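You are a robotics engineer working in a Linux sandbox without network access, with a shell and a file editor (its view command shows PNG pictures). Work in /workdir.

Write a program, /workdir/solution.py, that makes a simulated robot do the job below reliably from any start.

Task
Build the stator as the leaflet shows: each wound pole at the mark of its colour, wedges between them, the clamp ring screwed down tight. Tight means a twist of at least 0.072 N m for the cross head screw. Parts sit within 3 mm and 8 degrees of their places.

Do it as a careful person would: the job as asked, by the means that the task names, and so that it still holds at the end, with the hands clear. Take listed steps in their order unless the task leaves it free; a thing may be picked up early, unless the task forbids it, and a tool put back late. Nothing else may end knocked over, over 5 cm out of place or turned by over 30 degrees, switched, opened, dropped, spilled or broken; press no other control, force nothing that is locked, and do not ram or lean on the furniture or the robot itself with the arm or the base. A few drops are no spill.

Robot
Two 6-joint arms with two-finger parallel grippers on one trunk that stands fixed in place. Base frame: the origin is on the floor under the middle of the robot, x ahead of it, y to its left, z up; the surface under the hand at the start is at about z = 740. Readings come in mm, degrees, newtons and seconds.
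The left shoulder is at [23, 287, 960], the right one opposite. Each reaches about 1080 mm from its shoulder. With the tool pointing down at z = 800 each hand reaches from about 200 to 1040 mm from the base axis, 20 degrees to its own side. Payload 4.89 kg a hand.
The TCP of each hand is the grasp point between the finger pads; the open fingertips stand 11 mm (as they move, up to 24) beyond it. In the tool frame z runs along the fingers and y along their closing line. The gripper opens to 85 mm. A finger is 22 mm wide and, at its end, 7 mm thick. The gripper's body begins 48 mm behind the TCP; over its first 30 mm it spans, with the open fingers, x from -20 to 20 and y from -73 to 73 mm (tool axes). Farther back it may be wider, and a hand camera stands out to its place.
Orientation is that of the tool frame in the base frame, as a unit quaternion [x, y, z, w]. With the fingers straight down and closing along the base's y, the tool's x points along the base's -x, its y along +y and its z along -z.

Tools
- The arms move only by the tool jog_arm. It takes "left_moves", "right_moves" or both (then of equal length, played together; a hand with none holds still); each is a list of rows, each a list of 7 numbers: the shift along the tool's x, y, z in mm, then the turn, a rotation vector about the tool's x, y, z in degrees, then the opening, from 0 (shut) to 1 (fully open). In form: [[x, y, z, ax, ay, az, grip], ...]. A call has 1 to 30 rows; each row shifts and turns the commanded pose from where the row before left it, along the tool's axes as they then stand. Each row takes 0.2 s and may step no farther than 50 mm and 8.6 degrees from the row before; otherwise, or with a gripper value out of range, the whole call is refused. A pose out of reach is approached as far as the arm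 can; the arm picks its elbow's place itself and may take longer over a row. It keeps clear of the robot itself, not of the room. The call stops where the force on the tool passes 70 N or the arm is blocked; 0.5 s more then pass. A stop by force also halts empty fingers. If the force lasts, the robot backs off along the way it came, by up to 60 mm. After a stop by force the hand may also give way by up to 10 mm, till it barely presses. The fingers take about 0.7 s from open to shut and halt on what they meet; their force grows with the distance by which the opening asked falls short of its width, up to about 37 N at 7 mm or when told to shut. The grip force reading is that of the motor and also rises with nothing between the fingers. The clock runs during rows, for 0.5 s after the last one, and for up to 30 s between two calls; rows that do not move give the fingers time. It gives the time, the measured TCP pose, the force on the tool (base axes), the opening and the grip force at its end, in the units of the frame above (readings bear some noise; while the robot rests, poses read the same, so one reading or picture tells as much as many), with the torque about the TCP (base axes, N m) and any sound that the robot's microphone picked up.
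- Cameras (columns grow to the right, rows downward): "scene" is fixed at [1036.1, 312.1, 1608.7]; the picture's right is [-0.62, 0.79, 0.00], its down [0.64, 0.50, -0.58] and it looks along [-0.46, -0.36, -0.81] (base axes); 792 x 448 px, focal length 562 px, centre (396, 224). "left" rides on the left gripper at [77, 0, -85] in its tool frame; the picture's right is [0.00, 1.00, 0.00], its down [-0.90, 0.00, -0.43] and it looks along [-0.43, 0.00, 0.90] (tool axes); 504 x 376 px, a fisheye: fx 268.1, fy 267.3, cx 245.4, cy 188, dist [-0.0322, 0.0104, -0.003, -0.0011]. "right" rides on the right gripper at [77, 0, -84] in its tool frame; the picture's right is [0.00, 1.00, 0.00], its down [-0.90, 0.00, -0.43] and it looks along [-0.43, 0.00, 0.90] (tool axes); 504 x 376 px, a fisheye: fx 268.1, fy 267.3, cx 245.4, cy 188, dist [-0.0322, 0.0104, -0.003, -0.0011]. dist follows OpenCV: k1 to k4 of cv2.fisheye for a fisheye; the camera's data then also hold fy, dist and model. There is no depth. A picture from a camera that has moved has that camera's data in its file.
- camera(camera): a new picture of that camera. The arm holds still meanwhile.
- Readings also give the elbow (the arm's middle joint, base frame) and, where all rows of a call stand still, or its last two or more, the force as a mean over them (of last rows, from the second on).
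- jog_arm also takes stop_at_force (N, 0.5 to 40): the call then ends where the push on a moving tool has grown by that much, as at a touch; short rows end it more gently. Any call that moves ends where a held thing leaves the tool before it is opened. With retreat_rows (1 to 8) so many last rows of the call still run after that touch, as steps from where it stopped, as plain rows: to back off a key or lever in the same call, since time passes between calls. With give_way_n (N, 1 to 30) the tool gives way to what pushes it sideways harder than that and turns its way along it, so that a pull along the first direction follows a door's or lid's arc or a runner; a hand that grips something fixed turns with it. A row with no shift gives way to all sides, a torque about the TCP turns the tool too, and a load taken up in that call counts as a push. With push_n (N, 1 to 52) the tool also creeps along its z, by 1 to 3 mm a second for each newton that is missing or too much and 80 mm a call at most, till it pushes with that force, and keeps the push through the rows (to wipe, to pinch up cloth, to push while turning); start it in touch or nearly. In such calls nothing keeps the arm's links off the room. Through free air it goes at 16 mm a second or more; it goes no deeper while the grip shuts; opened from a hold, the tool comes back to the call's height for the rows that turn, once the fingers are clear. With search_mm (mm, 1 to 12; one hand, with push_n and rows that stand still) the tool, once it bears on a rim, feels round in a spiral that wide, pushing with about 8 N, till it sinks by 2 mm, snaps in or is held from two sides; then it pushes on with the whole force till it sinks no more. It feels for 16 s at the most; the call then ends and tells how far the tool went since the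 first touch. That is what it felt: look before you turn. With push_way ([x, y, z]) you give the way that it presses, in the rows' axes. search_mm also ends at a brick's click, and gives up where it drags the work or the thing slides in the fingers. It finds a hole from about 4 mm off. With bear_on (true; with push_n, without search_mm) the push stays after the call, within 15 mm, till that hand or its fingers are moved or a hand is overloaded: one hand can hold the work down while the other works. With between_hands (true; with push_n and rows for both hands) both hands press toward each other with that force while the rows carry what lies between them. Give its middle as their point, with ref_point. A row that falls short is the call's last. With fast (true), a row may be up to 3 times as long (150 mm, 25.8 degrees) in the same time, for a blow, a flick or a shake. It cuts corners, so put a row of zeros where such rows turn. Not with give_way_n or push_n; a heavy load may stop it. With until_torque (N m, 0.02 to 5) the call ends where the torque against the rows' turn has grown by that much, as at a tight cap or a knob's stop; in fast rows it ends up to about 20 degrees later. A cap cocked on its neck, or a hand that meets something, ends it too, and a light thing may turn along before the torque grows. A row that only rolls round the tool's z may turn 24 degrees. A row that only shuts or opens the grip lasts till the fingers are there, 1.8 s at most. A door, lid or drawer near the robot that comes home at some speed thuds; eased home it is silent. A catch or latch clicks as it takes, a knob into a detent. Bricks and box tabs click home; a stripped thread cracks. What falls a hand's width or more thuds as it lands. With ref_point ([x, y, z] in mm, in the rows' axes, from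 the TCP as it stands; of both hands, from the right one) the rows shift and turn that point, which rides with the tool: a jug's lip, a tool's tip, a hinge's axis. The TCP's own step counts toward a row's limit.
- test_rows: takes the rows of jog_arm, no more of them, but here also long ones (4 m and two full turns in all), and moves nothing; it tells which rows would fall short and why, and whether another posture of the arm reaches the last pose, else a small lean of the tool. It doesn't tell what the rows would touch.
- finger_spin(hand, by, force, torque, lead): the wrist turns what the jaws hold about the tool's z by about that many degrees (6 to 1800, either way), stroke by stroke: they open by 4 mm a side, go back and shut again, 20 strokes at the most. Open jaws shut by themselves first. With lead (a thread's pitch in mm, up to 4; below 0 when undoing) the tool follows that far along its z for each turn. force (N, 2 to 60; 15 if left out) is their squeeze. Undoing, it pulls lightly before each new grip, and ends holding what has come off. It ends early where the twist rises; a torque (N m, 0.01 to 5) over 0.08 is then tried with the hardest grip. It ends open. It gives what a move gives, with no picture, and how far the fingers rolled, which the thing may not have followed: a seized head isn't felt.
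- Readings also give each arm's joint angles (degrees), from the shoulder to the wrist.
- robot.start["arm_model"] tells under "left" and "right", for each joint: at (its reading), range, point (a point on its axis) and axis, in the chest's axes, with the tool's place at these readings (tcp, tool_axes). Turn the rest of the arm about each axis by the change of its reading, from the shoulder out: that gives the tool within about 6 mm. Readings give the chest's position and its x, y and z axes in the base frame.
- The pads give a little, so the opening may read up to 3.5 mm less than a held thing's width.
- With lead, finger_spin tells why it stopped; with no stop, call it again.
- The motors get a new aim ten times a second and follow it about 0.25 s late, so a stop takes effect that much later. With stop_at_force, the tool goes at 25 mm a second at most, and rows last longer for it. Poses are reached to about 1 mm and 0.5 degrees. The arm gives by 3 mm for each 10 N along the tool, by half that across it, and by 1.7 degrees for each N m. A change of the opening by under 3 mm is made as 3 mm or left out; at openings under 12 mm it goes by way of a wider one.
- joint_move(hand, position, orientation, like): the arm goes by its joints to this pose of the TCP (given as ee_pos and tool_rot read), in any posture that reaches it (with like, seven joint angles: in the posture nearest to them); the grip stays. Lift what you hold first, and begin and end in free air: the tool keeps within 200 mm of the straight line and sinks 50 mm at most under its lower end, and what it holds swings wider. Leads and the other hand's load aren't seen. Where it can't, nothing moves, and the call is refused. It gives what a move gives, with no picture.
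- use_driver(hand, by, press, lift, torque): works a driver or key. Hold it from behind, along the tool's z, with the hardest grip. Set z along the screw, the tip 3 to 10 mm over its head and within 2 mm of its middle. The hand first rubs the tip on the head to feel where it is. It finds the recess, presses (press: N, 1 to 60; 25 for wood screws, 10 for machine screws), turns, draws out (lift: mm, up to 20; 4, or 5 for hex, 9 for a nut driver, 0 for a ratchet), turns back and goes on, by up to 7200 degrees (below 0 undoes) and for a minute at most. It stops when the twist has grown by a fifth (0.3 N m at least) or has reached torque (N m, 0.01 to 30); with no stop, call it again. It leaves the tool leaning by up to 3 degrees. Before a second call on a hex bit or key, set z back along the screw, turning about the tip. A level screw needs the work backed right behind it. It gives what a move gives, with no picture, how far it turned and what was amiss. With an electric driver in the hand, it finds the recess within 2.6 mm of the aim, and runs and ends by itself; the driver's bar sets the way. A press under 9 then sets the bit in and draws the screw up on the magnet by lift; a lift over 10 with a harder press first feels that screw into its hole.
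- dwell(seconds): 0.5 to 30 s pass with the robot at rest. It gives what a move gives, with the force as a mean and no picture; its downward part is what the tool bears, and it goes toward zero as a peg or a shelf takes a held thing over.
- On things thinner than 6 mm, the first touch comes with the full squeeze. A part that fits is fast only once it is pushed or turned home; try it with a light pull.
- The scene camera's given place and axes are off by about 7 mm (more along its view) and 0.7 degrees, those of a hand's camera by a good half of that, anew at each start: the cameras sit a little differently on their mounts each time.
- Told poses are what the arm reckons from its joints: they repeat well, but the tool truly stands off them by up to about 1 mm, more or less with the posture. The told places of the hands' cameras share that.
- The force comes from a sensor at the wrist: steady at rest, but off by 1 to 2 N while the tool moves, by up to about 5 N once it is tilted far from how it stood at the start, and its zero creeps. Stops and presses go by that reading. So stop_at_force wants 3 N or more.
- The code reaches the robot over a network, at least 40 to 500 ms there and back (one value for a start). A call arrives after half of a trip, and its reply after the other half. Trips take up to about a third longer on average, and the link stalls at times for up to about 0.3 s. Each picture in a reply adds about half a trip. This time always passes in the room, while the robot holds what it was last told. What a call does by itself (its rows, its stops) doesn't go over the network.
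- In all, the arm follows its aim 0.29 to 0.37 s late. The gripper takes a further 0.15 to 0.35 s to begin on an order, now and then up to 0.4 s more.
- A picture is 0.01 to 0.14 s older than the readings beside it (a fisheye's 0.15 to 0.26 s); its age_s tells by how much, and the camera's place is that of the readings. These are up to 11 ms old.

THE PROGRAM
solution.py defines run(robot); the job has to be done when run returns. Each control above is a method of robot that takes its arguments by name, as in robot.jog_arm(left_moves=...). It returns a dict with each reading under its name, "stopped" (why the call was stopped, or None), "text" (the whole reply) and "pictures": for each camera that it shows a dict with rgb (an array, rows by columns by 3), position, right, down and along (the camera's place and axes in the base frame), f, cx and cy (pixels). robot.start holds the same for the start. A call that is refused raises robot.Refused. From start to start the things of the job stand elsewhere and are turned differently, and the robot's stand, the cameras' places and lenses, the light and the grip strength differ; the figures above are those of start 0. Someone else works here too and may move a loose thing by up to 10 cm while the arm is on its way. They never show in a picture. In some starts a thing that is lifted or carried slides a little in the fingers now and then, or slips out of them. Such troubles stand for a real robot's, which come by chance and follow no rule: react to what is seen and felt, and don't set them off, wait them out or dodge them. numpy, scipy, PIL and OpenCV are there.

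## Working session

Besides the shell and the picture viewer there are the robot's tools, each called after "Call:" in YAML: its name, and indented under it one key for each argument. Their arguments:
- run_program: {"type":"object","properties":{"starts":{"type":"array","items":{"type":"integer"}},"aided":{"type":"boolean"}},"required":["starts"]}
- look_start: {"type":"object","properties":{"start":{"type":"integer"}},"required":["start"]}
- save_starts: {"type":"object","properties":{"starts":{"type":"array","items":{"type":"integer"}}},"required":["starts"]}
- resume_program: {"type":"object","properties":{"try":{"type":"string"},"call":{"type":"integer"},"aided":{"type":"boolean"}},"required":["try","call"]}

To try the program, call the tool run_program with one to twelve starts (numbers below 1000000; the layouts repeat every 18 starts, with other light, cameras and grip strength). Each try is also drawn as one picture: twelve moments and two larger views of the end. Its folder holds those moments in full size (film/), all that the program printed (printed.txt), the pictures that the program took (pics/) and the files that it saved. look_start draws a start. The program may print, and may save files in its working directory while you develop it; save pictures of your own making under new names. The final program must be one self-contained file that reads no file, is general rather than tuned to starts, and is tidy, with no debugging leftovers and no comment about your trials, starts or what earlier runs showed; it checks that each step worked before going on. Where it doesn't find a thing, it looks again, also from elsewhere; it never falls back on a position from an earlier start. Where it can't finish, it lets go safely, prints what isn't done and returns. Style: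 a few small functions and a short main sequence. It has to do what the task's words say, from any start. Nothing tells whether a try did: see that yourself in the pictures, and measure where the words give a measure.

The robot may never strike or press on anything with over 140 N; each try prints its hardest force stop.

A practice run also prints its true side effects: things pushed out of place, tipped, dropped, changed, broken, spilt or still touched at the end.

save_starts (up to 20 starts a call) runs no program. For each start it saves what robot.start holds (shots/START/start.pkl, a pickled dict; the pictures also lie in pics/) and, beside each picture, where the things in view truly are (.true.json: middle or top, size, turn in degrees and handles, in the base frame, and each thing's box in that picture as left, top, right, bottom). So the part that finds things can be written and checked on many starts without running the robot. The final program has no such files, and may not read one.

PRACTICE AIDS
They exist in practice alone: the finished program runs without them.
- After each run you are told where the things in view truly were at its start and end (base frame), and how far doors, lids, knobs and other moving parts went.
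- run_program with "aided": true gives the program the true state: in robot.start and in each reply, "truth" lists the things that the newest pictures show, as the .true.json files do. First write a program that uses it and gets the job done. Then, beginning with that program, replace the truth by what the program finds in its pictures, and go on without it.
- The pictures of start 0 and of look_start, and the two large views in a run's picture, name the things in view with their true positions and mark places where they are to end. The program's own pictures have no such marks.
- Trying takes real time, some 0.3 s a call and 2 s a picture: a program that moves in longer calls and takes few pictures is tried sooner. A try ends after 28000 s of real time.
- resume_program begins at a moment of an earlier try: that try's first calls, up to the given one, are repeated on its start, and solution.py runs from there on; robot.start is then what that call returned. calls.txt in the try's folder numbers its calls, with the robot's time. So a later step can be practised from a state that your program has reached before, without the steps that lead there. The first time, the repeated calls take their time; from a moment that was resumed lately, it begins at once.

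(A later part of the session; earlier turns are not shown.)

```bash
cd /workdir; for r in 4032 4034; do echo == $r; grep -E 'FALLEN|EXP|FAILURE|SEAT wedge|PLAN wedge|approach.*wedge' runs/044_start$r/log.txt | sed -n '/EXP drop wedge/,/clamp ring/p' | uniq -f2 | sed 's/FIT //; s/true slot wedg//' | cut -c1-200 | head -75; done
```

```text
== 4032
[371 808s] EXP drop wedge [538.0, -61.0, 744.0] ([542.0, -13.0, 745.0], -26.0, 90)
[371 808s] FAILURE dropped on purpose
[386 834s] PLAN wedge [450.0, 4.0, 744.0] ('right', 0.0, [623.0, -138.0, 750.0], [34.0, 461.0, 811.0, -0.0, -0.0, -39.0])
[390 849s] bring/approach wedge pic [75] 0.45->0.58 d [-0.9, 1.1, 0.0, 0.0, 0.0, 5.5] at [449.5, 5.3, 744.0] -89 |  d[0.5, 0.8, -0.5] yaw -90.0 tilt 0 z [744.0, 799.0]
[390 849s] PLAN wedge [450.0, 5.0, 744.0] ('right', 0.0, [661.0, -160.0, 750.0], [34.0, 461.0, 811.0, -0.0, -0.0, -33.0])
[408 877s] SEAT wedge ([0.3, 0.7, -0.5], 0, [750.0, 805.0])
[417 890s] FALLEN wedge pics [77, 78, 79] guess [542.0, -16.0, 745.0] 0.70 [541.8, -14.2, 745.3] head 64.0 tilt 90.0 |  d[0.2, 1.2, -0.4] yaw -26.0 tilt 90 z [733.0, 758.0] 18s
[417 890s] PLAN wedge [530.0, -39.0, 745.0] None
[417 890s] PLAN wedge [400.0, 4.0, 744.0] ('right', 0.0, [623.0, -138.0, 750.0], [37.0, 427.0, 811.0, 0.0, 0.0, 141.0])
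[421 915s] bring/approach wedge pic [80] 0.49->0.60 d [0.2, 0.6, 0.0, 0.0, 0.0, 2.5] at [400.3, 5.0, 744.0] -89 |  d[-0.3, 1.1, -0.5] yaw -90.0 tilt 0 z [744.0, 799.0]
[421 915s] PLAN wedge [400.0, 5.0, 744.0] ('right', 0.0, [623.0, -138.0, 750.0], [37.0, 428.0, 811.0, 0.0, 0.0, 144.0])
[434 931s] EXP drop wedge [452.0, -19.0, 744.0] ([464.0, 2.0, 761.0], -54.0, 90)
[434 931s] FAILURE dropped on purpose
[459 983s] FALLEN wedge pics [88, 89, 90] guess [541.0, -15.0, 745.0] 0.77 [541.9, -14.2, 745.3] head 64.0 tilt 90.0 |  d[0.0, 1.3, -0.4] yaw -26.0 tilt 90 z [733.0, 758.0] 19s
[459 983s] PLAN wedge [530.0, -39.0, 745.0] None
[459 983s] PLAN wedge [451.0, -45.0, 744.0] ('right', 0.0, [623.0, -138.0, 750.0], [30.0, 425.0, 811.0, 0.0, 0.0, 148.0])
[463 1010s] bring/approach wedge pic [91] 0.55->0.62 d [-0.4, 0.7, 0.0, 0.0, 0.0, 0.6] at [450.2, -44.2, 744.0] -92 |  d[-0.2, 0.3, -0.5] yaw -90.0 tilt 0 z [744.0, 799.0]
[463 1010s] PLAN wedge [450.0, -44.0, 744.0] ('right', 0.0, [623.0, -138.0, 750.0], [30.0, 425.0, 811.0, 0.0, 0.0, 148.0])
[482 1039s] SEAT wedge ([-1.6, 0.8, -0.5], 0, [750.0, 805.0])
[491 1054s] FALLEN wedge pics [93, 94, 95] guess [542.0, -14.0, 745.0] 0.76 [541.7, -14.3, 745.3] head 64.0 tilt 90.0 |  d[0.2, 1.3, -0.4] yaw -26.0 tilt 90 z [733.0, 758.0] 21s
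[491 1054s] PLAN wedge [530.0, -39.0, 745.0] None
[491 1054s] PLAN wedge [500.0, 5.0, 744.0] ('right', 0.0, [622.0, -94.0, 750.0], [31.0, 497.0, 811.0, 0.0, 0.0, 148.0])
[495 1083s] bring/approach wedge pic [96] 0.49->0.56 d [-0.1, 1.0, 0.0, 0.0, 0.0, 0.0] at [499.7, 6.0, 744.0] -91 |  d[0.3, 0.1, -0.5] yaw -90.0 tilt 0 z [744.0, 799.0]
[495 1083s] PLAN wedge [500.0, 6.0, 744.0] ('right', 0.0, [622.0, -94.0, 750.0], [31.0, 498.0, 811.0, 0.0, 0.0, 148.0])
[505 1096s] EXP drop wedge [532.0, -19.0, 744.0] ([552.0, -19.0, 745.0], -35.0, 90)
[505 1096s] FAILURE dropped on purpose
[530 1148s] FALLEN wedge pics [104, 105, 106] guess [551.0, -20.0, 745.0] 0.81 [552.0, -19.9, 745.3] head 55.0 tilt 90.0 |  d[-0.1, 1.0, -0.4] yaw -35.0 tilt 90 z [733.0, 758.0] 22s
[530 1148s] PLAN wedge [536.0, -42.0, 745.0] None
[530 1148s] PLAN wedge [536.0, 4.0, 744.0] ('right', 105, [546.0, -315.0, 740.0], [15.0, 366.0, 791.0, -32.0, 34.0, 41.0])
[534 1180s] bring/approach wedge pic [107] 0.05->0.21 d [-1.2, 9.4, 0.0, 0.0, 0.0, 30.1] at [534.5, 13.6, 744.0] -23 
[534 1180s] FAILURE the wedge is not where it was
[560 1234s] FALLEN wedge pics [114, 115, 116] guess [552.0, -21.0, 745.0] 0.80 [552.2, -20.1, 745.3] head 55.0 tilt 90.0 |  d[-0.2, 1.2, -0.4] yaw -35.0 tilt 90 z [733.0, 758.0] 22s
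[560 1234s] PLAN wedge [536.0, -43.0, 745.0] None
[560 1234s] PLAN wedge [401.0, -46.0, 744.0] ('right', 0.0, [622.0, -94.0, 750.0], [32.0, 388.0, 811.0, 0.0, 0.0, 144.0])
[564 1264s] bring/approach wedge pic [117] 0.39->0.60 d [-0.5, 1.2, 0.0, 0.0, 0.0, 4.3] at [400.2, -44.7, 744.0] -89 |  d[-0.2, 0.8, -0.5] yaw -90.0 tilt 0 z [744.0, 799.0]
[564 1264s] PLAN wedge [400.0, -45.0, 744.0] ('right', 0.0, [622.0, -94.0, 750.0], [33.0, 389.0, 811.0, 0.0, 0.0, 148.0])
[580 1292s] SEAT wedge ([-1.5, 0.8, -0.5], 0, [750.0, 805.0])
[589 1306s] FALLEN wedge pics [119, 120, 121] guess [552.0, -20.0, 745.0] 0.80 [552.1, -20.1, 745.3] head 55.0 tilt 90.0 |  d[-0.1, 1.2, -0.4] yaw -35.0 tilt 90 z [733.0, 758.0] 22s
[589 1306s] PLAN wedge [536.0, -43.0, 745.0] None
[600 1352s] FALLEN wedge pics [122, 123, 124] guess [545.0, 6.0, 745.0] 0.73 [553.1, -20.1, 746.6] head 55.0 tilt 91.0 |  d[-1.2, 1.2, -1.6] yaw -35.0 tilt 90 z [733.0, 758.0] 22s
[600 1352s] PLAN wedge [537.0, -43.0, 747.0] None
[611 1398s] FALLEN wedge pics [125, 126, 127] guess [466.0, -1.0, 745.0] 0.79 [463.3, 1.6, 761.0] head 36.0 tilt 90.0 |  d[0.7, 0.5, -0.1] yaw -54.0 tilt 90 z [749.0, 774.0] 20s
[611 1398s] PLAN wedge [441.0, -15.0, 761.0] ('right', 105, [546.0, -315.0, 740.0], [34.0, 691.0, 783.0, 45.0, -2.0, 1.0])
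[615 1424s] bring/approach wedge pic [128] 0.71->0.76 d [0.8, 0.1, -0.0, -0.0, -0.0, -0.0] at [441.8, -14.6, 761.2] -54 |  d[-0.1, 0.4, -0.1] yaw -54.0 tilt 90 z [749.0, 774.0]
[615 1424s] PLAN wedge [442.0, -15.0, 761.0] ('right', 105, [546.0, -315.0, 740.0], [34.0, 692.0, 783.0, 45.0, -2.0, 1.0])
[638 1458s] FALLEN wedge pics [130, 131, 132] guess [552.0, -20.0, 745.0] 0.76 [552.1, -19.9, 745.3] head 55.0 tilt 90.0 |  d[-0.1, 1.0, -0.4] yaw -35.0 tilt 90 z [733.0, 758.0] 21s
[638 1458s] PLAN wedge [536.0, -42.0, 745.0] None
[647 1498s] FALLEN wedge pics [133, 134, 135] guess [553.0, -20.0, 747.0] 0.80 [552.0, -19.9, 745.3] head 55.0 tilt 90.0 |  d[-0.1, 1.0, -0.4] yaw -35.0 tilt 90 z [733.0, 758.0] 19s
[647 1498s] PLAN wedge [536.0, -42.0, 745.0] None
[656 1538s] FALLEN wedge pics [136, 137, 138] guess [546.0, -315.0, 768.0] 0.66 [547.3, -315.7, 767.8] head 31.0 tilt 2.0 |  d[0.7, 0.7, -0.8] yaw -110.0 tilt 0 z [740.0, 795.0] 13s
[656 1538s] PLAN wedge [547.0, -316.0, 740.0] ('right', 0.0, [699.0, -138.0, 750.0], [-3.0, 388.0, 808.0, 1.0, -1.0, -17.0])
[660 1558s] bring/approach wedge pic [139] 0.59->0.62 d [-0.2, -0.5, 0.0, 0.0, 0.0, -1.3] at [546.4, -316.6, 740.3] -112 |  d[0.9, 1.3, -0.8] yaw -110.0 tilt 0 z [740.0, 795.0]
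[660 1558s] PLAN wedge [546.0, -317.0, 740.0] ('right', 0.0, [699.0, -138.0, 750.0], [-3.0, 388.0, 808.0, 1.0, -1.0, -19.0])
[677 1585s] SEAT wedge ([-0.8, -0.4, -0.5], 0, [750.0, 805.0])
[686 1600s] FALLEN wedge pics [141, 142, 143] guess [552.0, -20.0, 745.0] 0.79 [552.0, -20.0, 745.3] head 55.0 tilt 90.0 |  d[-0.0, 1.1, -0.4] yaw -35.0 tilt 90 z [733.0, 758.0] 19s
[686 1600s] PLAN wedge [536.0, -43.0, 745.0] None
[695 1638s] FALLEN wedge pics [144, 145, 146] guess [552.0, -20.0, 745.0] 0.80 [551.8, -20.2, 745.3] head 55.0 tilt 90.0 |  d[0.1, 1.3, -0.4] yaw -35.0 tilt 90 z [733.0, 758.0] 18s
[695 1638s] PLAN wedge [536.0, -43.0, 745.0] None
[695 1638s] FAILURE no hand can take the wedge where it is needed
[720 1713s] FALLEN wedge pics [153, 154, 155] guess [553.0, -21.0, 745.0] 0.79 [552.0, -19.9, 745.3] head 55.0 tilt 90.0 |  d[-0.1, 0.9, -0.4] yaw -35.0 tilt 90 z [733.0, 758.0] 17s
[720 1713s] PLAN wedge [536.0, -42.0, 745.0] None
[731 1754s] FALLEN wedge pics [156, 157, 158] guess [547.0, 9.0, 772.0] 0.69 [553.9, -19.1, 746.6] head -125.0 tilt 93.0 |  d[-2.0, 0.1, -1.7] yaw -35.0 tilt 90 z [733.0, 758.0] 10s
[731 1754s] PLAN wedge [569.0, 4.0, 748.0] None
[731 1754s] FAILURE no hand can take the wedge where it is needed
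[755 1812s] FALLEN wedge pics [165, 166, 167] guess [533.0, 4.0, 772.0] 0.61 [543.7, 7.0, 749.9] head 78.0 tilt 87.0 |  d[-6.6, 2.0, -2.9] yaw -46.0 tilt 90 z [740.0, 754.0] 11s
[755 1812s] PLAN wedge [538.0, -20.0, 748.0] ('right', 90, [343.0, -116.0, 745.0], [20.0, 658.0, 768.0, 36.0, 23.0, 157.0])
[761 1839s] bring/approach wedge pic [168] 0.39->0.43 d [1.9, -1.1, -0.0, -0.0, -0.0, 0.2] at [539.9, -21.0, 748.3] 173 |  d[-8.4, 3.1, -2.9] yaw -46.0 tilt 90 z [740.0, 754.0]
[761 1839s] PLAN wedge [540.0, -21.0, 748.0] ('right', 90, [343.0, -116.0, 745.0], [20.0, 659.0, 768.0, 36.0, 23.0, 157.0])
[764 1844s] FAILURE the fingers did not get round the wedge
[781 1875s] PLAN wedge [537.0, -18.0, 744.0] ('left', 0.0, [699.0, -94.0, 750.0], [-31.0, 533.0, 811.0, -0.0, -0.0, -24.0])
[785 1894s] bring/approach wedge pic [175] 0.21->0.38 d [-9.7, 5.1, 0.0, 0.0, 0.0, 35.3] at [526.8, -12.5, 744.0] 71 
[785 1894s] FAILURE the wedge is not where it was
[801 1917s] PLAN wedge [541.0, 21.0, 744.0] ('right', 0.0, [661.0, -72.0, 750.0], [31.0, 539.0, 811.0, -0.0, 0.0, 47.0])
[805 1933s] bring/approach wedge pic [182] 0.23->0.52 d [-5.0, -10.0, 0.0, 0.0, 0.0, 121.1] at [536.0, 10.9, 744.0] -71 
[805 1933s] PLAN wedge [536.0, 11.0, 744.0] ('right', 0.0, [699.0, -94.0, 750.0], [30.0, 528.0, 811.0, -0.0, -0.0, -11.0])
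== 4034
[441 1023s] EXP drop wedge [814.0, -238.0, 744.0] ([794.0, -250.0, 771.0], -1.0, 0)
[441 1023s] FAILURE dropped on purpose
[457 1053s] PLAN wedge [793.0, -251.0, 744.0] ('right', 0.0, [887.0, -129.0, 750.0], [3.0, 641.0, 811.0, -0.0, 0.0, 86.0])
[461 1071s] bring/approach wedge pic [88] 0.57->0.61 d [-0.1, 0.7, 0.0, 0.0, 0.0, -0.6] at [793.2, -249.9, 744.0] -1 |  d[0.7, -0.1, -0.5] yaw -1.0 tilt 0 z [744.0, 799.0]
[461 1071s] PLAN wedge [793.0, -250.0, 744.0] ('right', 0.0, [887.0, -129.0, 750.0], [3.0, 641.0, 811.0, -0.0, 0.0, 86.0])
[480 1100s] SEAT wedge ([0.4, 0.8, -0.5], 0, [750.0, 805.0])
[480 1100s] PLAN wedge [793.0, -352.0, 744.0] ('right', 0.0, [843.0, -53.0, 750.0], [-5.0, 624.0, 811.0, -0.0, -0.0, -79.0])
[484 1107s] bring/approach wedge pic [90] 0.52->0.62 d [0.0, 0.9, 0.0, 0.0, 0.0, -5.5] at [793.4, -350.7, 744.0] 0 |  d[0.5, 0.7, -0.5] yaw 0.0 tilt 0 z [744.0, 799.0]
[484 1107s] PLAN wedge [793.0, -351.0, 744.0] ('right', 0.0, [843.0, -53.0, 750.0], [-5.0, 624.0, 811.0, -0.0, -0.0, -85.0])
[494 1120s] EXP drop wedge [807.0, -301.0, 744.0] ([783.0, -281.0, 761.0], 38.0, 90)
[494 1120s] FAILURE dropped on purpose
[510 1148s] PLAN wedge [744.0, -351.0, 744.0] ('right', 0.0, [843.0, -53.0, 750.0], [-5.0, 574.0, 811.0, -0.0, -0.0, -82.0])
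[514 1165s] bring/approach wedge pic [98] 0.50->0.62 d [-0.3, 1.6, 0.0, 0.0, 0.0, -3.0] at [743.3, -349.8, 744.0] 0 |  d[0.6, -0.2, -0.5] yaw 0.0 tilt 0 z [744.0, 799.0]
[514 1165s] PLAN wedge [743.0, -350.0, 744.0] ('right', 0.0, [843.0, -53.0, 750.0], [-5.0, 574.0, 811.0, -0.0, -0.0, -85.0])
[530 1194s] SEAT wedge ([0.4, 1.6, -0.5], 0, [750.0, 805.0])
[530 1194s] PLAN wedge [745.0, -303.0, 744.0] ('right', 0.0, [821.0, -91.0, 750.0], [-1.0, 582.0, 811.0, -0.0, 0.0, 31.0])
[534 1198s] bring/approach wedge pic [100] 0.39->0.65 d [-2.5, 2.1, 0.0, -0.0, -0.0, -120.0] at [742.5, -301.3, 744.0] 0 |  d[1.4, 1.3, -0.5] yaw 0.0 tilt 0 z [744.0, 799.0]
[534 1198s] PLAN wedge [743.0, -301.0, 744.0] ('right', 0.0, [843.0, -129.0, 750.0], [-1.0, 580.0, 811.0, 0.0, 0.0, 91.0])
[537 1202s] bring/approach wedge pic [101] 0.41->0.61 d [0.8, 1.1, 0.0, 0.0, 0.0, 0.6] at [743.3, -300.1, 744.0] 1 |  d[0.6, 0.1, -0.5] yaw 0.0 tilt 0 z [744.0, 799.0]
[537 1202s] PLAN wedge [743.0, -300.0, 744.0] ('right', 0.0, [843.0, -129.0, 750.0], [-1.0, 581.0, 811.0, 0.0, 0.0, 92.0])
[547 1217s] EXP drop wedge [772.0, -251.0, 744.0] ([787.0, -282.0, 761.0], 38.0, 90)
[547 1217s] FAILURE dropped on purpose
[572 1268s] FALLEN wedge pics [109, 110, 111] guess [790.0, -282.0, 745.0] 0.79 [786.0, -282.1, 760.8] head 128.0 tilt 90.0 |  d[1.0, 0.0, 0.1] yaw 38.0 tilt 90 z [749.0, 774.0] 24s
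[572 1268s] PLAN wedge [803.0, -304.0, 761.0] ('right', 105, [659.0, 114.0, 740.0], [14.0, 567.0, 782.0, -23.0, -40.0, 123.0])
[576 1297s] bring/approach wedge pic [112] 0.63->0.75 d [-1.2, 1.0, 0.0, -0.0, -0.0, 0.2] at [801.9, -302.7, 760.9] 39 |  d[2.2, -0.9, 0.1] yaw 38.0 tilt 90 z [749.0, 774.0]
[576 1297s] PLAN wedge [802.0, -303.0, 761.0] ('right', 105, [659.0, 114.0, 740.0], [14.0, 565.0, 782.0, -23.0, -40.0, 123.0])
[601 1339s] FALLEN wedge pics [114, 115, 116] guess [659.0, 114.0, 768.0] 0.70 [660.4, 113.6, 767.1] head 89.0 tilt 0.0 |  d[0.5, 1.4, -0.1] yaw 12.0 tilt 0 z [740.0, 795.0] 13s
[601 1339s] PLAN wedge [660.0, 113.0, 740.0] ('right', 0.0, [843.0, -129.0, 750.0], [32.0, 693.0, 807.0, 0.0, -0.0, 70.0])
[607 1365s] bring/approach wedge pic [117] 0.55->0.70 d [-0.4, 1.6, 0.0, -0.0, 0.0, -1.2] at [660.1, 115.1, 739.6] 11 |  d[0.8, -0.3, -0.1] yaw 12.0 tilt 0 z [740.0, 795.0]
[607 1365s] PLAN wedge [660.0, 115.0, 740.0] ('right', 0.0, [843.0, -129.0, 750.0], [32.0, 694.0, 807.0, 0.0, -0.0, 69.0])
[623 1393s] SEAT wedge ([0.4, -0.2, -0.5], 0, [750.0, 805.0])
[632 1406s] FALLEN wedge pics [119, 120, 121] guess [744.0, -169.0, 747.0] 0.77 [742.2, -169.2, 747.0] head -92.0 tilt 90.0 |  d[0.8, 0.2, 0.1] yaw -160.0 tilt 90 z [740.0, 754.0] 22s
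[632 1406s] PLAN wedge [743.0, -142.0, 747.0] ('right', 105, [659.0, 114.0, 740.0], [-6.0, 566.0, 767.0, 5.0, 45.0, 96.0])
[636 1433s] bring/approach wedge pic [122] 0.52->0.61 d [0.1, 1.7, 0.0, 0.0, 0.0, -0.2] at [743.1, -140.0, 747.0] -92 |  d[0.8, -1.5, 0.1] yaw -160.0 tilt 90 z [740.0, 754.0]
[636 1433s] PLAN wedge [743.0, -140.0, 747.0] ('right', 105, [659.0, 114.0, 740.0], [-6.0, 566.0, 767.0, 4.0, 45.0, 96.0])
[643 1445s] FAILURE the fingers did not get round the wedge
[660 1474s] PLAN wedge [733.0, -149.0, 744.0] ('right', 0.0, [821.0, -91.0, 750.0], [11.0, 613.0, 811.0, -0.0, 0.0, 78.0])
[664 1491s] bring/approach wedge pic [129] 0.12->0.37 d [3.1, -13.8, 0.0, 0.0, 0.0, 117.2] at [736.0, -162.4, 744.0] -64 
[664 1491s] FAILURE the wedge is not where it was
[681 1519s] PLAN wedge [696.0, -199.0, 744.0] ('right', 0.0, [821.0, -91.0, 750.0], [8.0, 559.0, 811.0, -0.0, 0.0, 36.0])
[685 1535s] bring/approach wedge pic [136] 0.14->0.35 d [-3.4, -15.6, 0.0, 0.0, 0.0, 62.3] at [692.2, -215.1, 744.0] -164 
[685 1535s] FAILURE the wedge is not where it was
[711 1588s] FALLEN wedge pics [143, 144, 145] guess [741.0, -169.0, 747.0] 0.77 [741.3, -169.0, 747.0] head -92.0 tilt 90.0 |  d[0.7, 0.0, 0.1] yaw -92.0 tilt 90 z [740.0, 754.0] 22s
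[711 1588s] PLAN wedge [742.0, -142.0, 747.0] ('right', 105, [659.0, 114.0, 740.0], [-6.0, 566.0, 767.0, 5.0, 45.0, 97.0])
[715 1615s] bring/approach wedge pic [146] 0.46->0.62 d [0.4, 3.0, 0.0, 0.0, 0.0, -0.8] at [742.5, -138.5, 747.0] -92 |  d[0.6, -3.0, 0.1] yaw -92.0 tilt 90 z [740.0, 754.0]
[715 1615s] PLAN wedge [742.0, -139.0, 747.0] ('right', 105, [659.0, 114.0, 740.0], [-6.0, 564.0, 767.0, 4.0, 45.0, 95.0])
[721 1624s] FAILURE the wedge slipped out of the fingers
[746 1677s] FALLEN wedge pics [153, 154, 155] guess [730.0, -149.0, 772.0] 0.76 [738.7, -168.2, 747.0] head -95.0 tilt 90.0 |  d[0.3, -0.8, 0.1] yaw -94.0 tilt 90 z [740.0, 754.0] 12s
[746 1677s] PLAN wedge [741.0, -141.0, 747.0] ('right', 105, [659.0, 114.0, 740.0], [-6.0, 553.0, 767.0, 2.0, 45.0, 92.0])
[750 1695s] bring/approach wedge pic [156] 0.59->0.66 d [-0.3, -1.7, 0.0, 0.0, 0.0, -0.0] at [740.5, -142.4, 747.0] -95 |  d[0.7, 0.9, 0.1] yaw -94.0 tilt 90 z [740.0, 754.0]
[750 1695s] PLAN wedge [741.0, -142.0, 747.0] ('right', 105, [659.0, 114.0, 740.0], [-6.0, 552.0, 767.0, 2.0, 45.0, 93.0])
[755 1703s] FAILURE the wedge slipped out of the fingers
[780 1756s] FALLEN wedge pics [163, 164, 165] guess [700.0, -222.0, 745.0] 0.73 [700.1, -220.6, 749.6] head -75.0 tilt 90.0 |  d[2.0, -0.4, 1.3] yaw -165.0 tilt 90 z [740.0, 762.0] 18s
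[780 1756s] PLAN wedge [693.0, -194.0, 750.0] None
[789 1794s] FALLEN wedge pics [166, 167, 168] guess [853.0, -273.0, 745.0] 0.71 [853.5, -271.8, 745.3] head -106.0 tilt 90.0 |  d[1.4, -0.2, -0.4] yaw -15.0 tilt 90 z [733.0, 758.0] 18s
[789 1794s] PLAN wedge [861.0, -245.0, 745.0] ('right', 105, [659.0, 114.0, 740.0], [-13.0, 633.0, 767.0, -2.0, 45.0, 87.0])
[793 1818s] bring/approach wedge pic [169] 0.63->0.67 d [0.1, -0.9, 0.0, -0.0, -0.0, -0.0] at [860.9, -246.2, 745.3] -16 |  d[1.3, 0.8, -0.4] yaw -15.0 tilt 90 z [733.0, 758.0]
[793 1818s] PLAN wedge [861.0, -246.0, 745.0] ('right', 105, [659.0, 114.0, 740.0], [-13.0, 633.0, 767.0, -2.0, 45.0, 87.0])
[820 1862s] FALLEN wedge pics [171, 172, 173] guess [700.0, -221.0, 750.0] 0.74 [700.0, -220.7, 749.4] head -75.0 tilt 90.0 |  d[2.0, -0.2, 1.5] yaw -165.0 tilt 90 z [740.0, 762.0] 17s
[820 1862s] PLAN wedge [693.0, -194.0, 750.0] None
[831 1903s] FALLEN wedge pics [174, 175, 176] guess [659.0, 114.0, 768.0] 0.75 [676.3, 92.5, 744.0] head -57.0 tilt 90.0 |  d[0.6, 1.5, 0.9] yaw 33.0 tilt 90 z [733.0, 758.0] 10s
[831 1903s] PLAN wedge [661.0, 116.0, 744.0] ('right', 105, [659.0, 114.0, 740.0], [16.0, 691.0, 766.0, 15.0, 43.0, -67.0])
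[837 1927s] bring/approach wedge pic [177] 0.66->0.72 d [-0.1, 1.0, 0.0, 0.0, -0.0, -0.2] at [661.2, 116.5, 744.0] 33 |  d[0.8, 0.6, 0.9] yaw 33.0 tilt 90 z [733.0, 758.0]
[837 1927s] PLAN wedge [661.0, 116.0, 744.0] ('right', 105, [659.0, 114.0, 740.0], [16.0, 690.0, 766.0, 14.0, 43.0, -67.0])
[860 1963s] FALLEN wedge pics [179, 180, 181] guess [700.0, -221.0, 749.0] 0.77 [700.4, -220.9, 750.3] head -75.0 tilt 90.0 |  d[1.7, -0.1, 0.6] yaw -165.0 tilt 90 z [740.0, 762.0] 19s
[860 1963s] PLAN wedge [693.0, -194.0, 750.0] None
[870 2005s] FALLEN wedge pics [182, 183, 184] guess [659.0, 114.0, 768.0] 0.70 [657.9, 116.0, 765.8] head 139.0 tilt 0.0 |  d[0.1, 0.9, 1.2] yaw 72.0 tilt 0 z [740.0, 795.0] 12s
[870 2005s] PLAN wedge [658.0, 116.0, 738.0] ('right', 0.0, [821.0, -91.0, 750.0], [32.0, 692.0, 806.0, -0.0, -0.0, -51.0])
[876 2030s] bring/approach wedge pic [185] 0.43->0.66 d [0.5, 1.3, 0.0, -0.0, 0.0, 0.0] at [658.6, 117.2, 738.3] 71 |  d[-0.4, -0.4, 1.2] yaw 72.0 tilt 0 z [740.0, 795.0]
[876 2030s] PLAN wedge [659.0, 117.0, 738.0] ('right', 0.0, [821.0, -91.0, 750.0], [32.0, 693.0, 806.0, -0.0, -0.0, -51.0])
[896 2065s] SEAT wedge ([0.4, 0.7, -0.5], 0, [750.0, 805.0])
[905 2081s] FALLEN wedge pics [188, 189, 190] guess [700.0, -221.0, 750.0] 0.71 [700.3, -220.4, 754.7] head -75.0 tilt 90.0 |  d[1.8, -0.6, -3.7] yaw -165.0 tilt 90 z [740.0, 762.0] 21s
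[905 2081s] PLAN wedge [693.0, -194.0, 755.0] ('right', 90, [646.0, 138.0, 745.0], [6.0, 568.0, 773.0, 2.0, -1.0, 9.0])
[909 2110s] bring/approach wedge pic [191] 0.51->0.70 d [-1.1, -0.2, 0.0, 0.0, -0.0, -0.2] at [692.0, -194.1, 754.5] -165 |  d[2.9, -0.3, -3.7] yaw -165.0 tilt 90 z [740.0, 762.0]
[909 2110s] PLAN wedge [692.0, -194.0, 755.0] ('right', 90, [646.0, 138.0, 745.0], [6.0, 567.0, 773.0, 2.0, -1.0, 9.0])
```

```bash
cd /workdir; for r in 4032 4034 4037 4043; do echo == $r; grep -E 'FALLEN|EXP|FAILURE|SEAT screw|PLAN screw|approach.*screw' runs/044_start$r/log.txt | sed -n '/EXP drop screw/,$p' | uniq -f2 | sed 's/FIT //; s/true cross hea//' | grep -v 'not where it seemed' | cut -c1-170 | head -26; done
```

```text
== 4032
[1034 2491s] EXP drop screw [588.0, -43.0, 744.0] ([570.0, -25.0, 757.0], 179.0, 0)
[1034 2491s] FAILURE dropped on purpose
[1051 2520s] PLAN screw [434.0, 74.0, 744.0] ('left', 0.0, [595.0, -78.0, 785.0], [-28.0, 392.0, 782.0, -0.0, -0.0, -32.0])
[1055 2531s] bring/approach screw pic [258] 0.33->0.35 d [0.0, -0.5, 0.0, 0.0, 0.0, 0.0] at [434.2, 73.4, 744.0] 0 |  d[-0.2, 1.6, -0.1] yaw -180.0 tilt 0 z [744.0, 762.0
[1055 2531s] PLAN screw [434.0, 73.0, 744.0] ('left', 0.0, [595.0, -78.0, 785.0], [-28.0, 392.0, 782.0, -0.0, -0.0, -32.0])
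[1071 2555s] SEAT screw False
[1071 2555s] PLAN screw [507.0, 75.0, 744.0] ('left', 0.0, [726.0, -78.0, 785.0], [-24.0, 449.0, 782.0, -0.0, -0.0, -36.0])
[1075 2558s] bring/approach screw pic [260] 0.26->0.29 d [-0.4, -2.2, 0.0, 0.0, 0.0, 0.0] at [506.8, 72.6, 744.0] 0 |  d[-0.8, 2.4, -0.1] yaw -180.0 tilt 0 z [744.0, 762.
[1075 2558s] PLAN screw [507.0, 73.0, 744.0] ('left', 0.0, [726.0, -78.0, 785.0], [-24.0, 450.0, 782.0, -0.0, -0.0, -36.0])
[1089 2575s] EXP drop screw [556.0, 13.0, 744.0] ([577.0, 19.0, 743.0], -110.0, 80)
[1089 2575s] FAILURE dropped on purpose
[1114 2618s] FALLEN screw pics [268, 269, 270] guess [584.0, 17.0, 749.0] 0.46 [577.9, 18.6, 745.3] head -18.0 tilt 85.0 |  d[-1.0, 0.5, -2.3] yaw -110.0 tilt 80 z [736.0
[1114 2618s] PLAN screw [569.0, 21.0, 744.0] ('right', 60, [402.0, -257.0, 742.0], [26.0, 563.0, 767.0, 0.0, 7.0, -44.0])
[1120 2636s] bring/approach fscrew pic [271] 0.17->0.39 d [-1.6, 0.7, 0.0, -0.0, -0.0, -5.0] at [567.9, 22.1, 744.5] 19 |  d[1.0, 0.5, -2.3] yaw -110.0 tilt 80 z [736.0, 
[1120 2636s] PLAN screw [568.0, 22.0, 744.0] ('right', 60, [405.0, -254.0, 742.0], [26.0, 558.0, 767.0, -0.0, 7.0, -49.0])
[1145 2672s] FALLEN screw pics [273, 274, 275] guess [410.0, -261.0, 744.0] 0.44 [410.9, -262.6, 742.5] head -58.0 tilt 71.0 |  d[1.0, 1.7, 0.4] yaw -151.0 tilt 80 z [736
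[1145 2672s] PLAN screw [406.0, -255.0, 740.0] None
[1156 2700s] FALLEN screw pics [276, 277, 278] guess [495.0, 3.0, 753.0] 0.13 [501.6, 12.4, 770.7] head -131.0 tilt 10.0  2s
[1180 2741s] FALLEN screw pics [285, 286, 287] guess [450.0, -49.0, 753.0] 0.13 [441.9, -47.3, 749.9] head 10.0 tilt 4.0  2s
[1205 2792s] FALLEN screw pics [294, 295, 296] guess [443.0, 4.0, 753.0] 0.14 [452.1, 11.9, 769.5] head -123.0 tilt 10.0  2s
[1229 2834s] FALLEN screw pics [303, 304, 305] guess [494.0, -44.0, 753.0] 0.14 [492.7, -43.7, 751.9] head -103.0 tilt 4.0  2s
[1254 2880s] FALLEN screw pics [312, 313, 314] guess [404.0, -48.0, 753.0] 0.13 [408.7, -48.5, 748.7] head -133.0 tilt 29.0  2s
[1279 2931s] FALLEN screw pics [321, 322, 323] guess [404.0, -0.0, 753.0] 0.14 [392.6, 2.3, 750.3] head -65.0 tilt 24.0  2s
[1304 2983s] FALLEN screw pics [330, 331, 332] guess [495.0, 3.0, 753.0] 0.12 [501.6, 12.3, 768.4] head -100.0 tilt 9.0  2s
[1328 3025s] FALLEN screw pics [339, 340, 341] guess [637.0, -270.0, 749.0] 0.05 [627.9, -266.1, 743.8] head -11.0 tilt 80.0  2s
[1344 3057s] FAILURE enough
== 4034
[1294 2955s] EXP drop screw [785.0, -155.0, 744.0] ([770.0, -174.0, 748.0], -89.0, 44)
[1294 2955s] FAILURE dropped on purpose
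[1311 2986s] PLAN screw [672.0, -281.0, 744.0] ('right', 0.0, [827.0, -157.0, 785.0], [1.0, 513.0, 782.0, -0.0, 0.0, 29.0])
[1315 2998s] bring/approach screw pic [300] 0.28->0.38 d [2.2, 1.5, 0.0, 0.0, 0.0, 0.0] at [674.3, -279.4, 744.0] 0 |  d[0.7, -0.6, -0.1] yaw -90.0 tilt 0 z [744.0, 762.0
[1315 2998s] PLAN screw [674.0, -279.0, 744.0] ('right', 0.0, [827.0, -157.0, 785.0], [1.0, 516.0, 782.0, -0.0, 0.0, 29.0])
[1332 3024s] SEAT screw ([0.4, 0.5, 0.0], 0, [785.0, 803.0])
[1332 3024s] PLAN screw [672.0, -317.0, 744.0] ('right', 0.0, [827.0, -25.0, 785.0], [-3.0, 506.0, 782.0, -0.0, 0.0, 33.0])
[1336 3028s] bring/approach screw pic [302] 0.27->0.40 d [1.8, 0.4, 0.0, 0.0, 0.0, 0.0] at [674.1, -316.1, 744.0] 0 |  d[0.9, 0.1, -0.1] yaw -90.0 tilt 0 z [744.0, 762.0]
[1336 3028s] PLAN screw [674.0, -316.0, 744.0] ('right', 0.0, [827.0, -25.0, 785.0], [-3.0, 508.0, 782.0, -0.0, 0.0, 33.0])
[1346 3041s] EXP drop screw [742.0, -235.0, 744.0] ([770.0, -174.0, 748.0], -89.0, 44)
[1346 3041s] FAILURE dropped on purpose
[1363 3070s] PLAN screw [746.0, -245.0, 744.0] ('right', 0.0, [827.0, -25.0, 785.0], [3.0, 596.0, 782.0, -0.0, 0.0, 27.0])
[1367 3082s] bring/approach screw pic [310] 0.09->0.30 d [-2.3, -12.4, 0.0, 0.0, 0.0, 0.0] at [743.9, -257.2, 744.0] 0 |  d[0.1, 7.2, -6.1] yaw 44.0 tilt 80 z [740.0, 755
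[1367 3082s] PLAN screw [744.0, -257.0, 744.0] ('right', 0.0, [827.0, -25.0, 785.0], [2.0, 590.0, 782.0, -0.0, 0.0, 28.0])
[1372 3090s] FAILURE the fingers did not get round the screw
[1398 3138s] FALLEN screw pics [317, 318, 319] guess [746.0, -256.0, 753.0] 0.44 [747.8, -255.6, 747.1] head 48.0 tilt 1.0  3s
[1398 3138s] PLAN screw [748.0, -256.0, 738.0] ('right', 0.0, [827.0, -25.0, 785.0], [3.0, 600.0, 776.0, 1.0, -1.0, 124.0])
[1402 3144s] bring/approach fscrew pic [320] 0.12->0.25 d [-4.0, 7.0, 0.0, 0.0, -0.0, -0.0] at [743.7, -248.8, 738.2] 6 
[1402 3144s] FAILURE the screw is not where it was
[1428 3195s] FALLEN screw pics [327, 328, 329] guess [750.0, -351.0, 753.0] 0.16 [739.0, -343.8, 747.2] head -125.0 tilt 10.0  2s
[1453 3244s] FALLEN screw pics [336, 337, 338] guess [791.0, -244.0, 753.0] 0.16 [787.1, -251.8, 764.4] head 33.0 tilt 17.0  2s
[1478 3290s] FALLEN screw pics [345, 346, 347] guess [740.0, -294.0, 753.0] 0.14 [736.5, -299.5, 761.6] head 3.0 tilt 15.0  2s
[1503 3340s] FALLEN screw pics [354, 355, 356] guess [745.0, -254.0, 753.0] 0.44 [748.1, -253.1, 743.7] head 90.0 tilt 176.0  2s
[1503 3340s] PLAN screw [748.0, -254.0, 753.0] None
[1512 3361s] FALLEN screw pics [357, 358, 359] guess [797.0, -347.0, 753.0] 0.14 [794.6, -341.2, 757.8] head 164.0 tilt 80.0  2s
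[1537 3410s] FALLEN screw pics [366, 367, 368] guess [798.0, -298.0, 753.0] 0.15 [786.2, -300.8, 762.2] head 7.0 tilt 15.0  2s
== 4037
[1269 2870s] EXP drop screw [596.0, -19.0, 744.0] ([558.0, 76.0, 753.0], 158.0, 22)
[1269 2870s] FAILURE dropped on purpose
[1295 2926s] FALLEN screw pics [305, 306, 307] guess [579.0, -9.0, 749.0] 0.48 [578.5, -7.8, 742.5] head -178.0 tilt 9.0  2s
[1295 2926s] PLAN screw [580.0, -8.0, 734.0] ('right', 0.0, [644.0, -77.0, 785.0], [29.0, 514.0, 771.0, -8.0, -4.0, 126.0])
[1299 2932s] bring/approach fscrew pic [308] 0.29->0.33 d [0.7, -0.2, -0.0, 0.0, -0.0, -0.0] at [580.7, -8.0, 733.7] 4 
[1299 2932s] PLAN screw [581.0, -8.0, 734.0] ('right', 0.0, [644.0, -77.0, 785.0], [29.0, 514.0, 771.0, -8.0, -4.0, 126.0])
[1302 2937s] FAILURE the fingers did not get round the screw
[1319 2967s] PLAN screw [520.0, 76.0, 744.0] ('right', 0.0, [710.0, -191.0, 785.0], [36.0, 563.0, 782.0, -0.0, 0.0, 24.0])
[1323 2980s] bring/approach screw pic [315] 0.32->0.36 d [0.1, -0.7, 0.0, 0.0, 0.0, 0.0] at [520.6, 75.1, 744.0] 0 |  d[-0.6, -0.1, -0.1] yaw 180.0 tilt 0 z [744.0, 762.0
[1323 2980s] PLAN screw [521.0, 75.0, 744.0] ('right', 0.0, [710.0, -191.0, 785.0], [36.0, 563.0, 782.0, -0.0, 0.0, 24.0])
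[1339 3006s] SEAT screw ([-0.1, -0.4, 0.0], 0, [785.0, 803.0])
[1350 3025s] FALLEN screw pics [317, 318, 319] guess [556.0, 4.0, 753.0] 0.13 [559.6, -3.7, 757.8] head 36.0 tilt 80.0  2s
[1365 3049s] PLAN screw [559.0, 77.0, 744.0] ('right', 0.0, [644.0, -77.0, 785.0], [34.0, 592.0, 782.0, -0.0, 0.0, 26.0])
[1369 3062s] bring/approach screw pic [326] 0.15->0.26 d [2.2, -1.8, 0.0, 0.0, 0.0, 0.0] at [561.7, 75.7, 744.0] 0 |  d[-3.7, 0.3, -0.1] yaw 158.0 tilt 22 z [742.0, 764.0
[1369 3062s] PLAN screw [562.0, 76.0, 744.0] ('right', 0.0, [644.0, -77.0, 785.0], [34.0, 592.0, 782.0, -0.0, 0.0, 26.0])
[1374 3070s] FAILURE the fingers did not get round the screw
[1400 3120s] FALLEN screw pics [333, 334, 335] guess [556.0, 75.0, 753.0] 0.54 [554.8, 76.2, 754.4] head 83.0 tilt 7.0 |  d[0.1, -1.2, -1.6] yaw 158.0 tilt 0 z [744.0, 76
[1400 3120s] PLAN screw [555.0, 75.0, 746.0] None
[1411 3143s] FALLEN screw pics [336, 337, 338] guess [578.0, -9.0, 749.0] 0.50 [578.6, -8.2, 742.5] head 170.0 tilt 8.0  2s
[1411 3143s] PLAN screw [580.0, -8.0, 734.0] ('right', 0.0, [644.0, -77.0, 785.0], [29.0, 525.0, 771.0, -6.0, -5.0, 116.0])
[1415 3149s] bring/approach fscrew pic [339] 0.30->0.39 d [0.9, -0.9, -0.0, -0.0, -0.0, 0.0] at [580.7, -9.4, 733.6] -6 
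[1415 3149s] PLAN screw [581.0, -9.0, 734.0] ('right', 0.0, [644.0, -77.0, 785.0], [29.0, 525.0, 771.0, -6.0, -5.0, 116.0])
[1418 3154s] FAILURE the fingers did not get round the screw
[1444 3202s] FALLEN screw pics [346, 347, 348] guess [555.0, 76.0, 753.0] 0.53 [555.6, 76.3, 752.6] head 129.0 tilt 9.0 |  d[-0.6, -1.3, 0.3] yaw 158.0 tilt 0 z [744.0, 7
[1444 3202s] PLAN screw [556.0, 75.0, 744.0] ('left', 0.0, [644.0, -77.0, 785.0], [-20.0, 449.0, 781.0, -7.0, -4.0, 138.0])
[1448 3209s] bring/approach screw pic [349] 0.28->0.37 d [0.4, 0.5, 0.0, -0.0, 0.0, -0.0] at [556.9, 75.8, 743.7] -1 |  d[-1.0, -1.9, 0.3] yaw 158.0 tilt 0 z [744.0, 762.
== 4043
[1374 3270s] EXP drop screw [799.0, -69.0, 744.0] ([675.0, -144.0, 753.0], -90.0, 0)
[1374 3270s] FAILURE dropped on purpose
[1391 3301s] PLAN screw [673.0, -144.0, 744.0] ('right', 0.0, [828.0, -55.0, 785.0], [13.0, 559.0, 782.0, -0.0, 0.0, 17.0])
[1395 3312s] bring/approach screw pic [303] 0.16->0.33 d [4.0, -0.3, 0.0, 0.0, 0.0, 0.0] at [677.4, -144.1, 744.0] 0 |  d[-2.4, 0.1, -0.1] yaw -90.0 tilt 0 z [744.0, 762.
[1395 3312s] PLAN screw [677.0, -144.0, 744.0] ('right', 0.0, [828.0, -55.0, 785.0], [13.0, 563.0, 782.0, -0.0, 0.0, 17.0])
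[1411 3338s] SEAT screw ([-0.8, -1.2, 0.0], 0, [785.0, 803.0])
[1411 3338s] PLAN screw [668.0, -179.0, 744.0] ('left', 0.0, [828.0, 77.0, 785.0], [-36.0, 743.0, 782.0, -0.0, -0.0, -24.0])
[1417 3353s] bring/approach screw pic [305] 0.16->0.28 d [1.6, 1.2, 0.0, 0.0, 0.0, 0.0] at [669.2, -177.6, 744.0] 0 |  d[3.8, -2.4, -0.1] yaw -90.0 tilt 22 z [743.0, 763.
[1417 3353s] PLAN screw [669.0, -178.0, 744.0] ('left', 0.0, [828.0, 77.0, 785.0], [-35.0, 743.0, 782.0, -0.0, -0.0, -25.0])
[1427 3366s] EXP drop screw [737.0, -113.0, 744.0] ([732.0, -96.0, 743.0], -163.0, 80)
[1427 3366s] FAILURE dropped on purpose
[1452 3410s] FALLEN screw pics [313, 314, 315] guess [733.0, -94.0, 744.0] 0.44 [735.1, -89.6, 742.7] head -101.0 tilt 9.0 |  d[-3.1, -6.4, 0.1] yaw -163.0 tilt 80 z [736
[1452 3410s] PLAN screw [735.0, -88.0, 734.0] ('left', 0.0, [828.0, 77.0, 785.0], [-31.0, 756.0, 772.0, 3.0, 9.0, -9.0])
[1458 3427s] bring/approach fscrew pic [316] 0.26->0.31 d [-0.1, 0.7, -0.0, 0.0, 0.0, -0.0] at [735.3, -87.5, 733.9] -10 |  d[-3.0, -7.0, 0.3] yaw -163.0 tilt 80 z [736.0
[1458 3427s] PLAN screw [735.0, -88.0, 734.0] ('left', 0.0, [828.0, 77.0, 785.0], [-31.0, 756.0, 772.0, 3.0, 9.0, -9.0])
[1463 3435s] FAILURE the fingers did not get round the screw
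[1488 3480s] FALLEN screw pics [323, 324, 325] guess [775.0, -96.0, 749.0] 0.43 [775.5, -95.1, 744.5] head 0.0 tilt 0.0  2s
[1488 3480s] PLAN screw [775.0, -95.0, 736.0] ('left', 0.0, [828.0, 77.0, 785.0], [-27.0, 771.0, 774.0, -0.0, -0.0, -32.0])
[1494 3496s] bring/approach fscrew pic [326] 0.28->0.40 d [0.2, -1.2, 0.0, 0.0, 0.0, -0.0] at [775.7, -96.4, 735.6] 1 
[1494 3496s] PLAN screw [776.0, -96.0, 736.0] ('left', 0.0, [828.0, 77.0, 785.0], [-27.0, 772.0, 774.0, -0.0, -0.0, -32.0])
[1567 3594s] SEAT screw False
[1578 3615s] FALLEN screw pics [339, 340, 341] guess [733.0, -93.0, 749.0] 0.52 [734.7, -89.9, 742.4] head -103.0 tilt 9.0 |  d[-2.7, -6.1, 0.4] yaw -164.0 tilt 80 z [736
[1578 3615s] PLAN screw [735.0, -89.0, 734.0] ('right', 23.0, [942.0, 11.0, 785.0], [7.0, 542.0, 773.0, -19.0, 25.0, 46.0])
[1582 3624s] bring/approach fscrew pic [342] 0.16->0.29 d [0.5, -3.1, 0.0, -0.0, -0.0, 0.0] at [735.5, -91.7, 733.6] -2 |  d[-3.2, -3.0, 0.6] yaw -164.0 tilt 80 z [736.0,
[1582 3624s] PLAN screw [735.0, -92.0, 734.0] ('right', 23.0, [942.0, 11.0, 785.0], [7.0, 541.0, 773.0, -19.0, 26.0, 47.0])
[1587 3632s] FAILURE the fingers did not get round the screw
```

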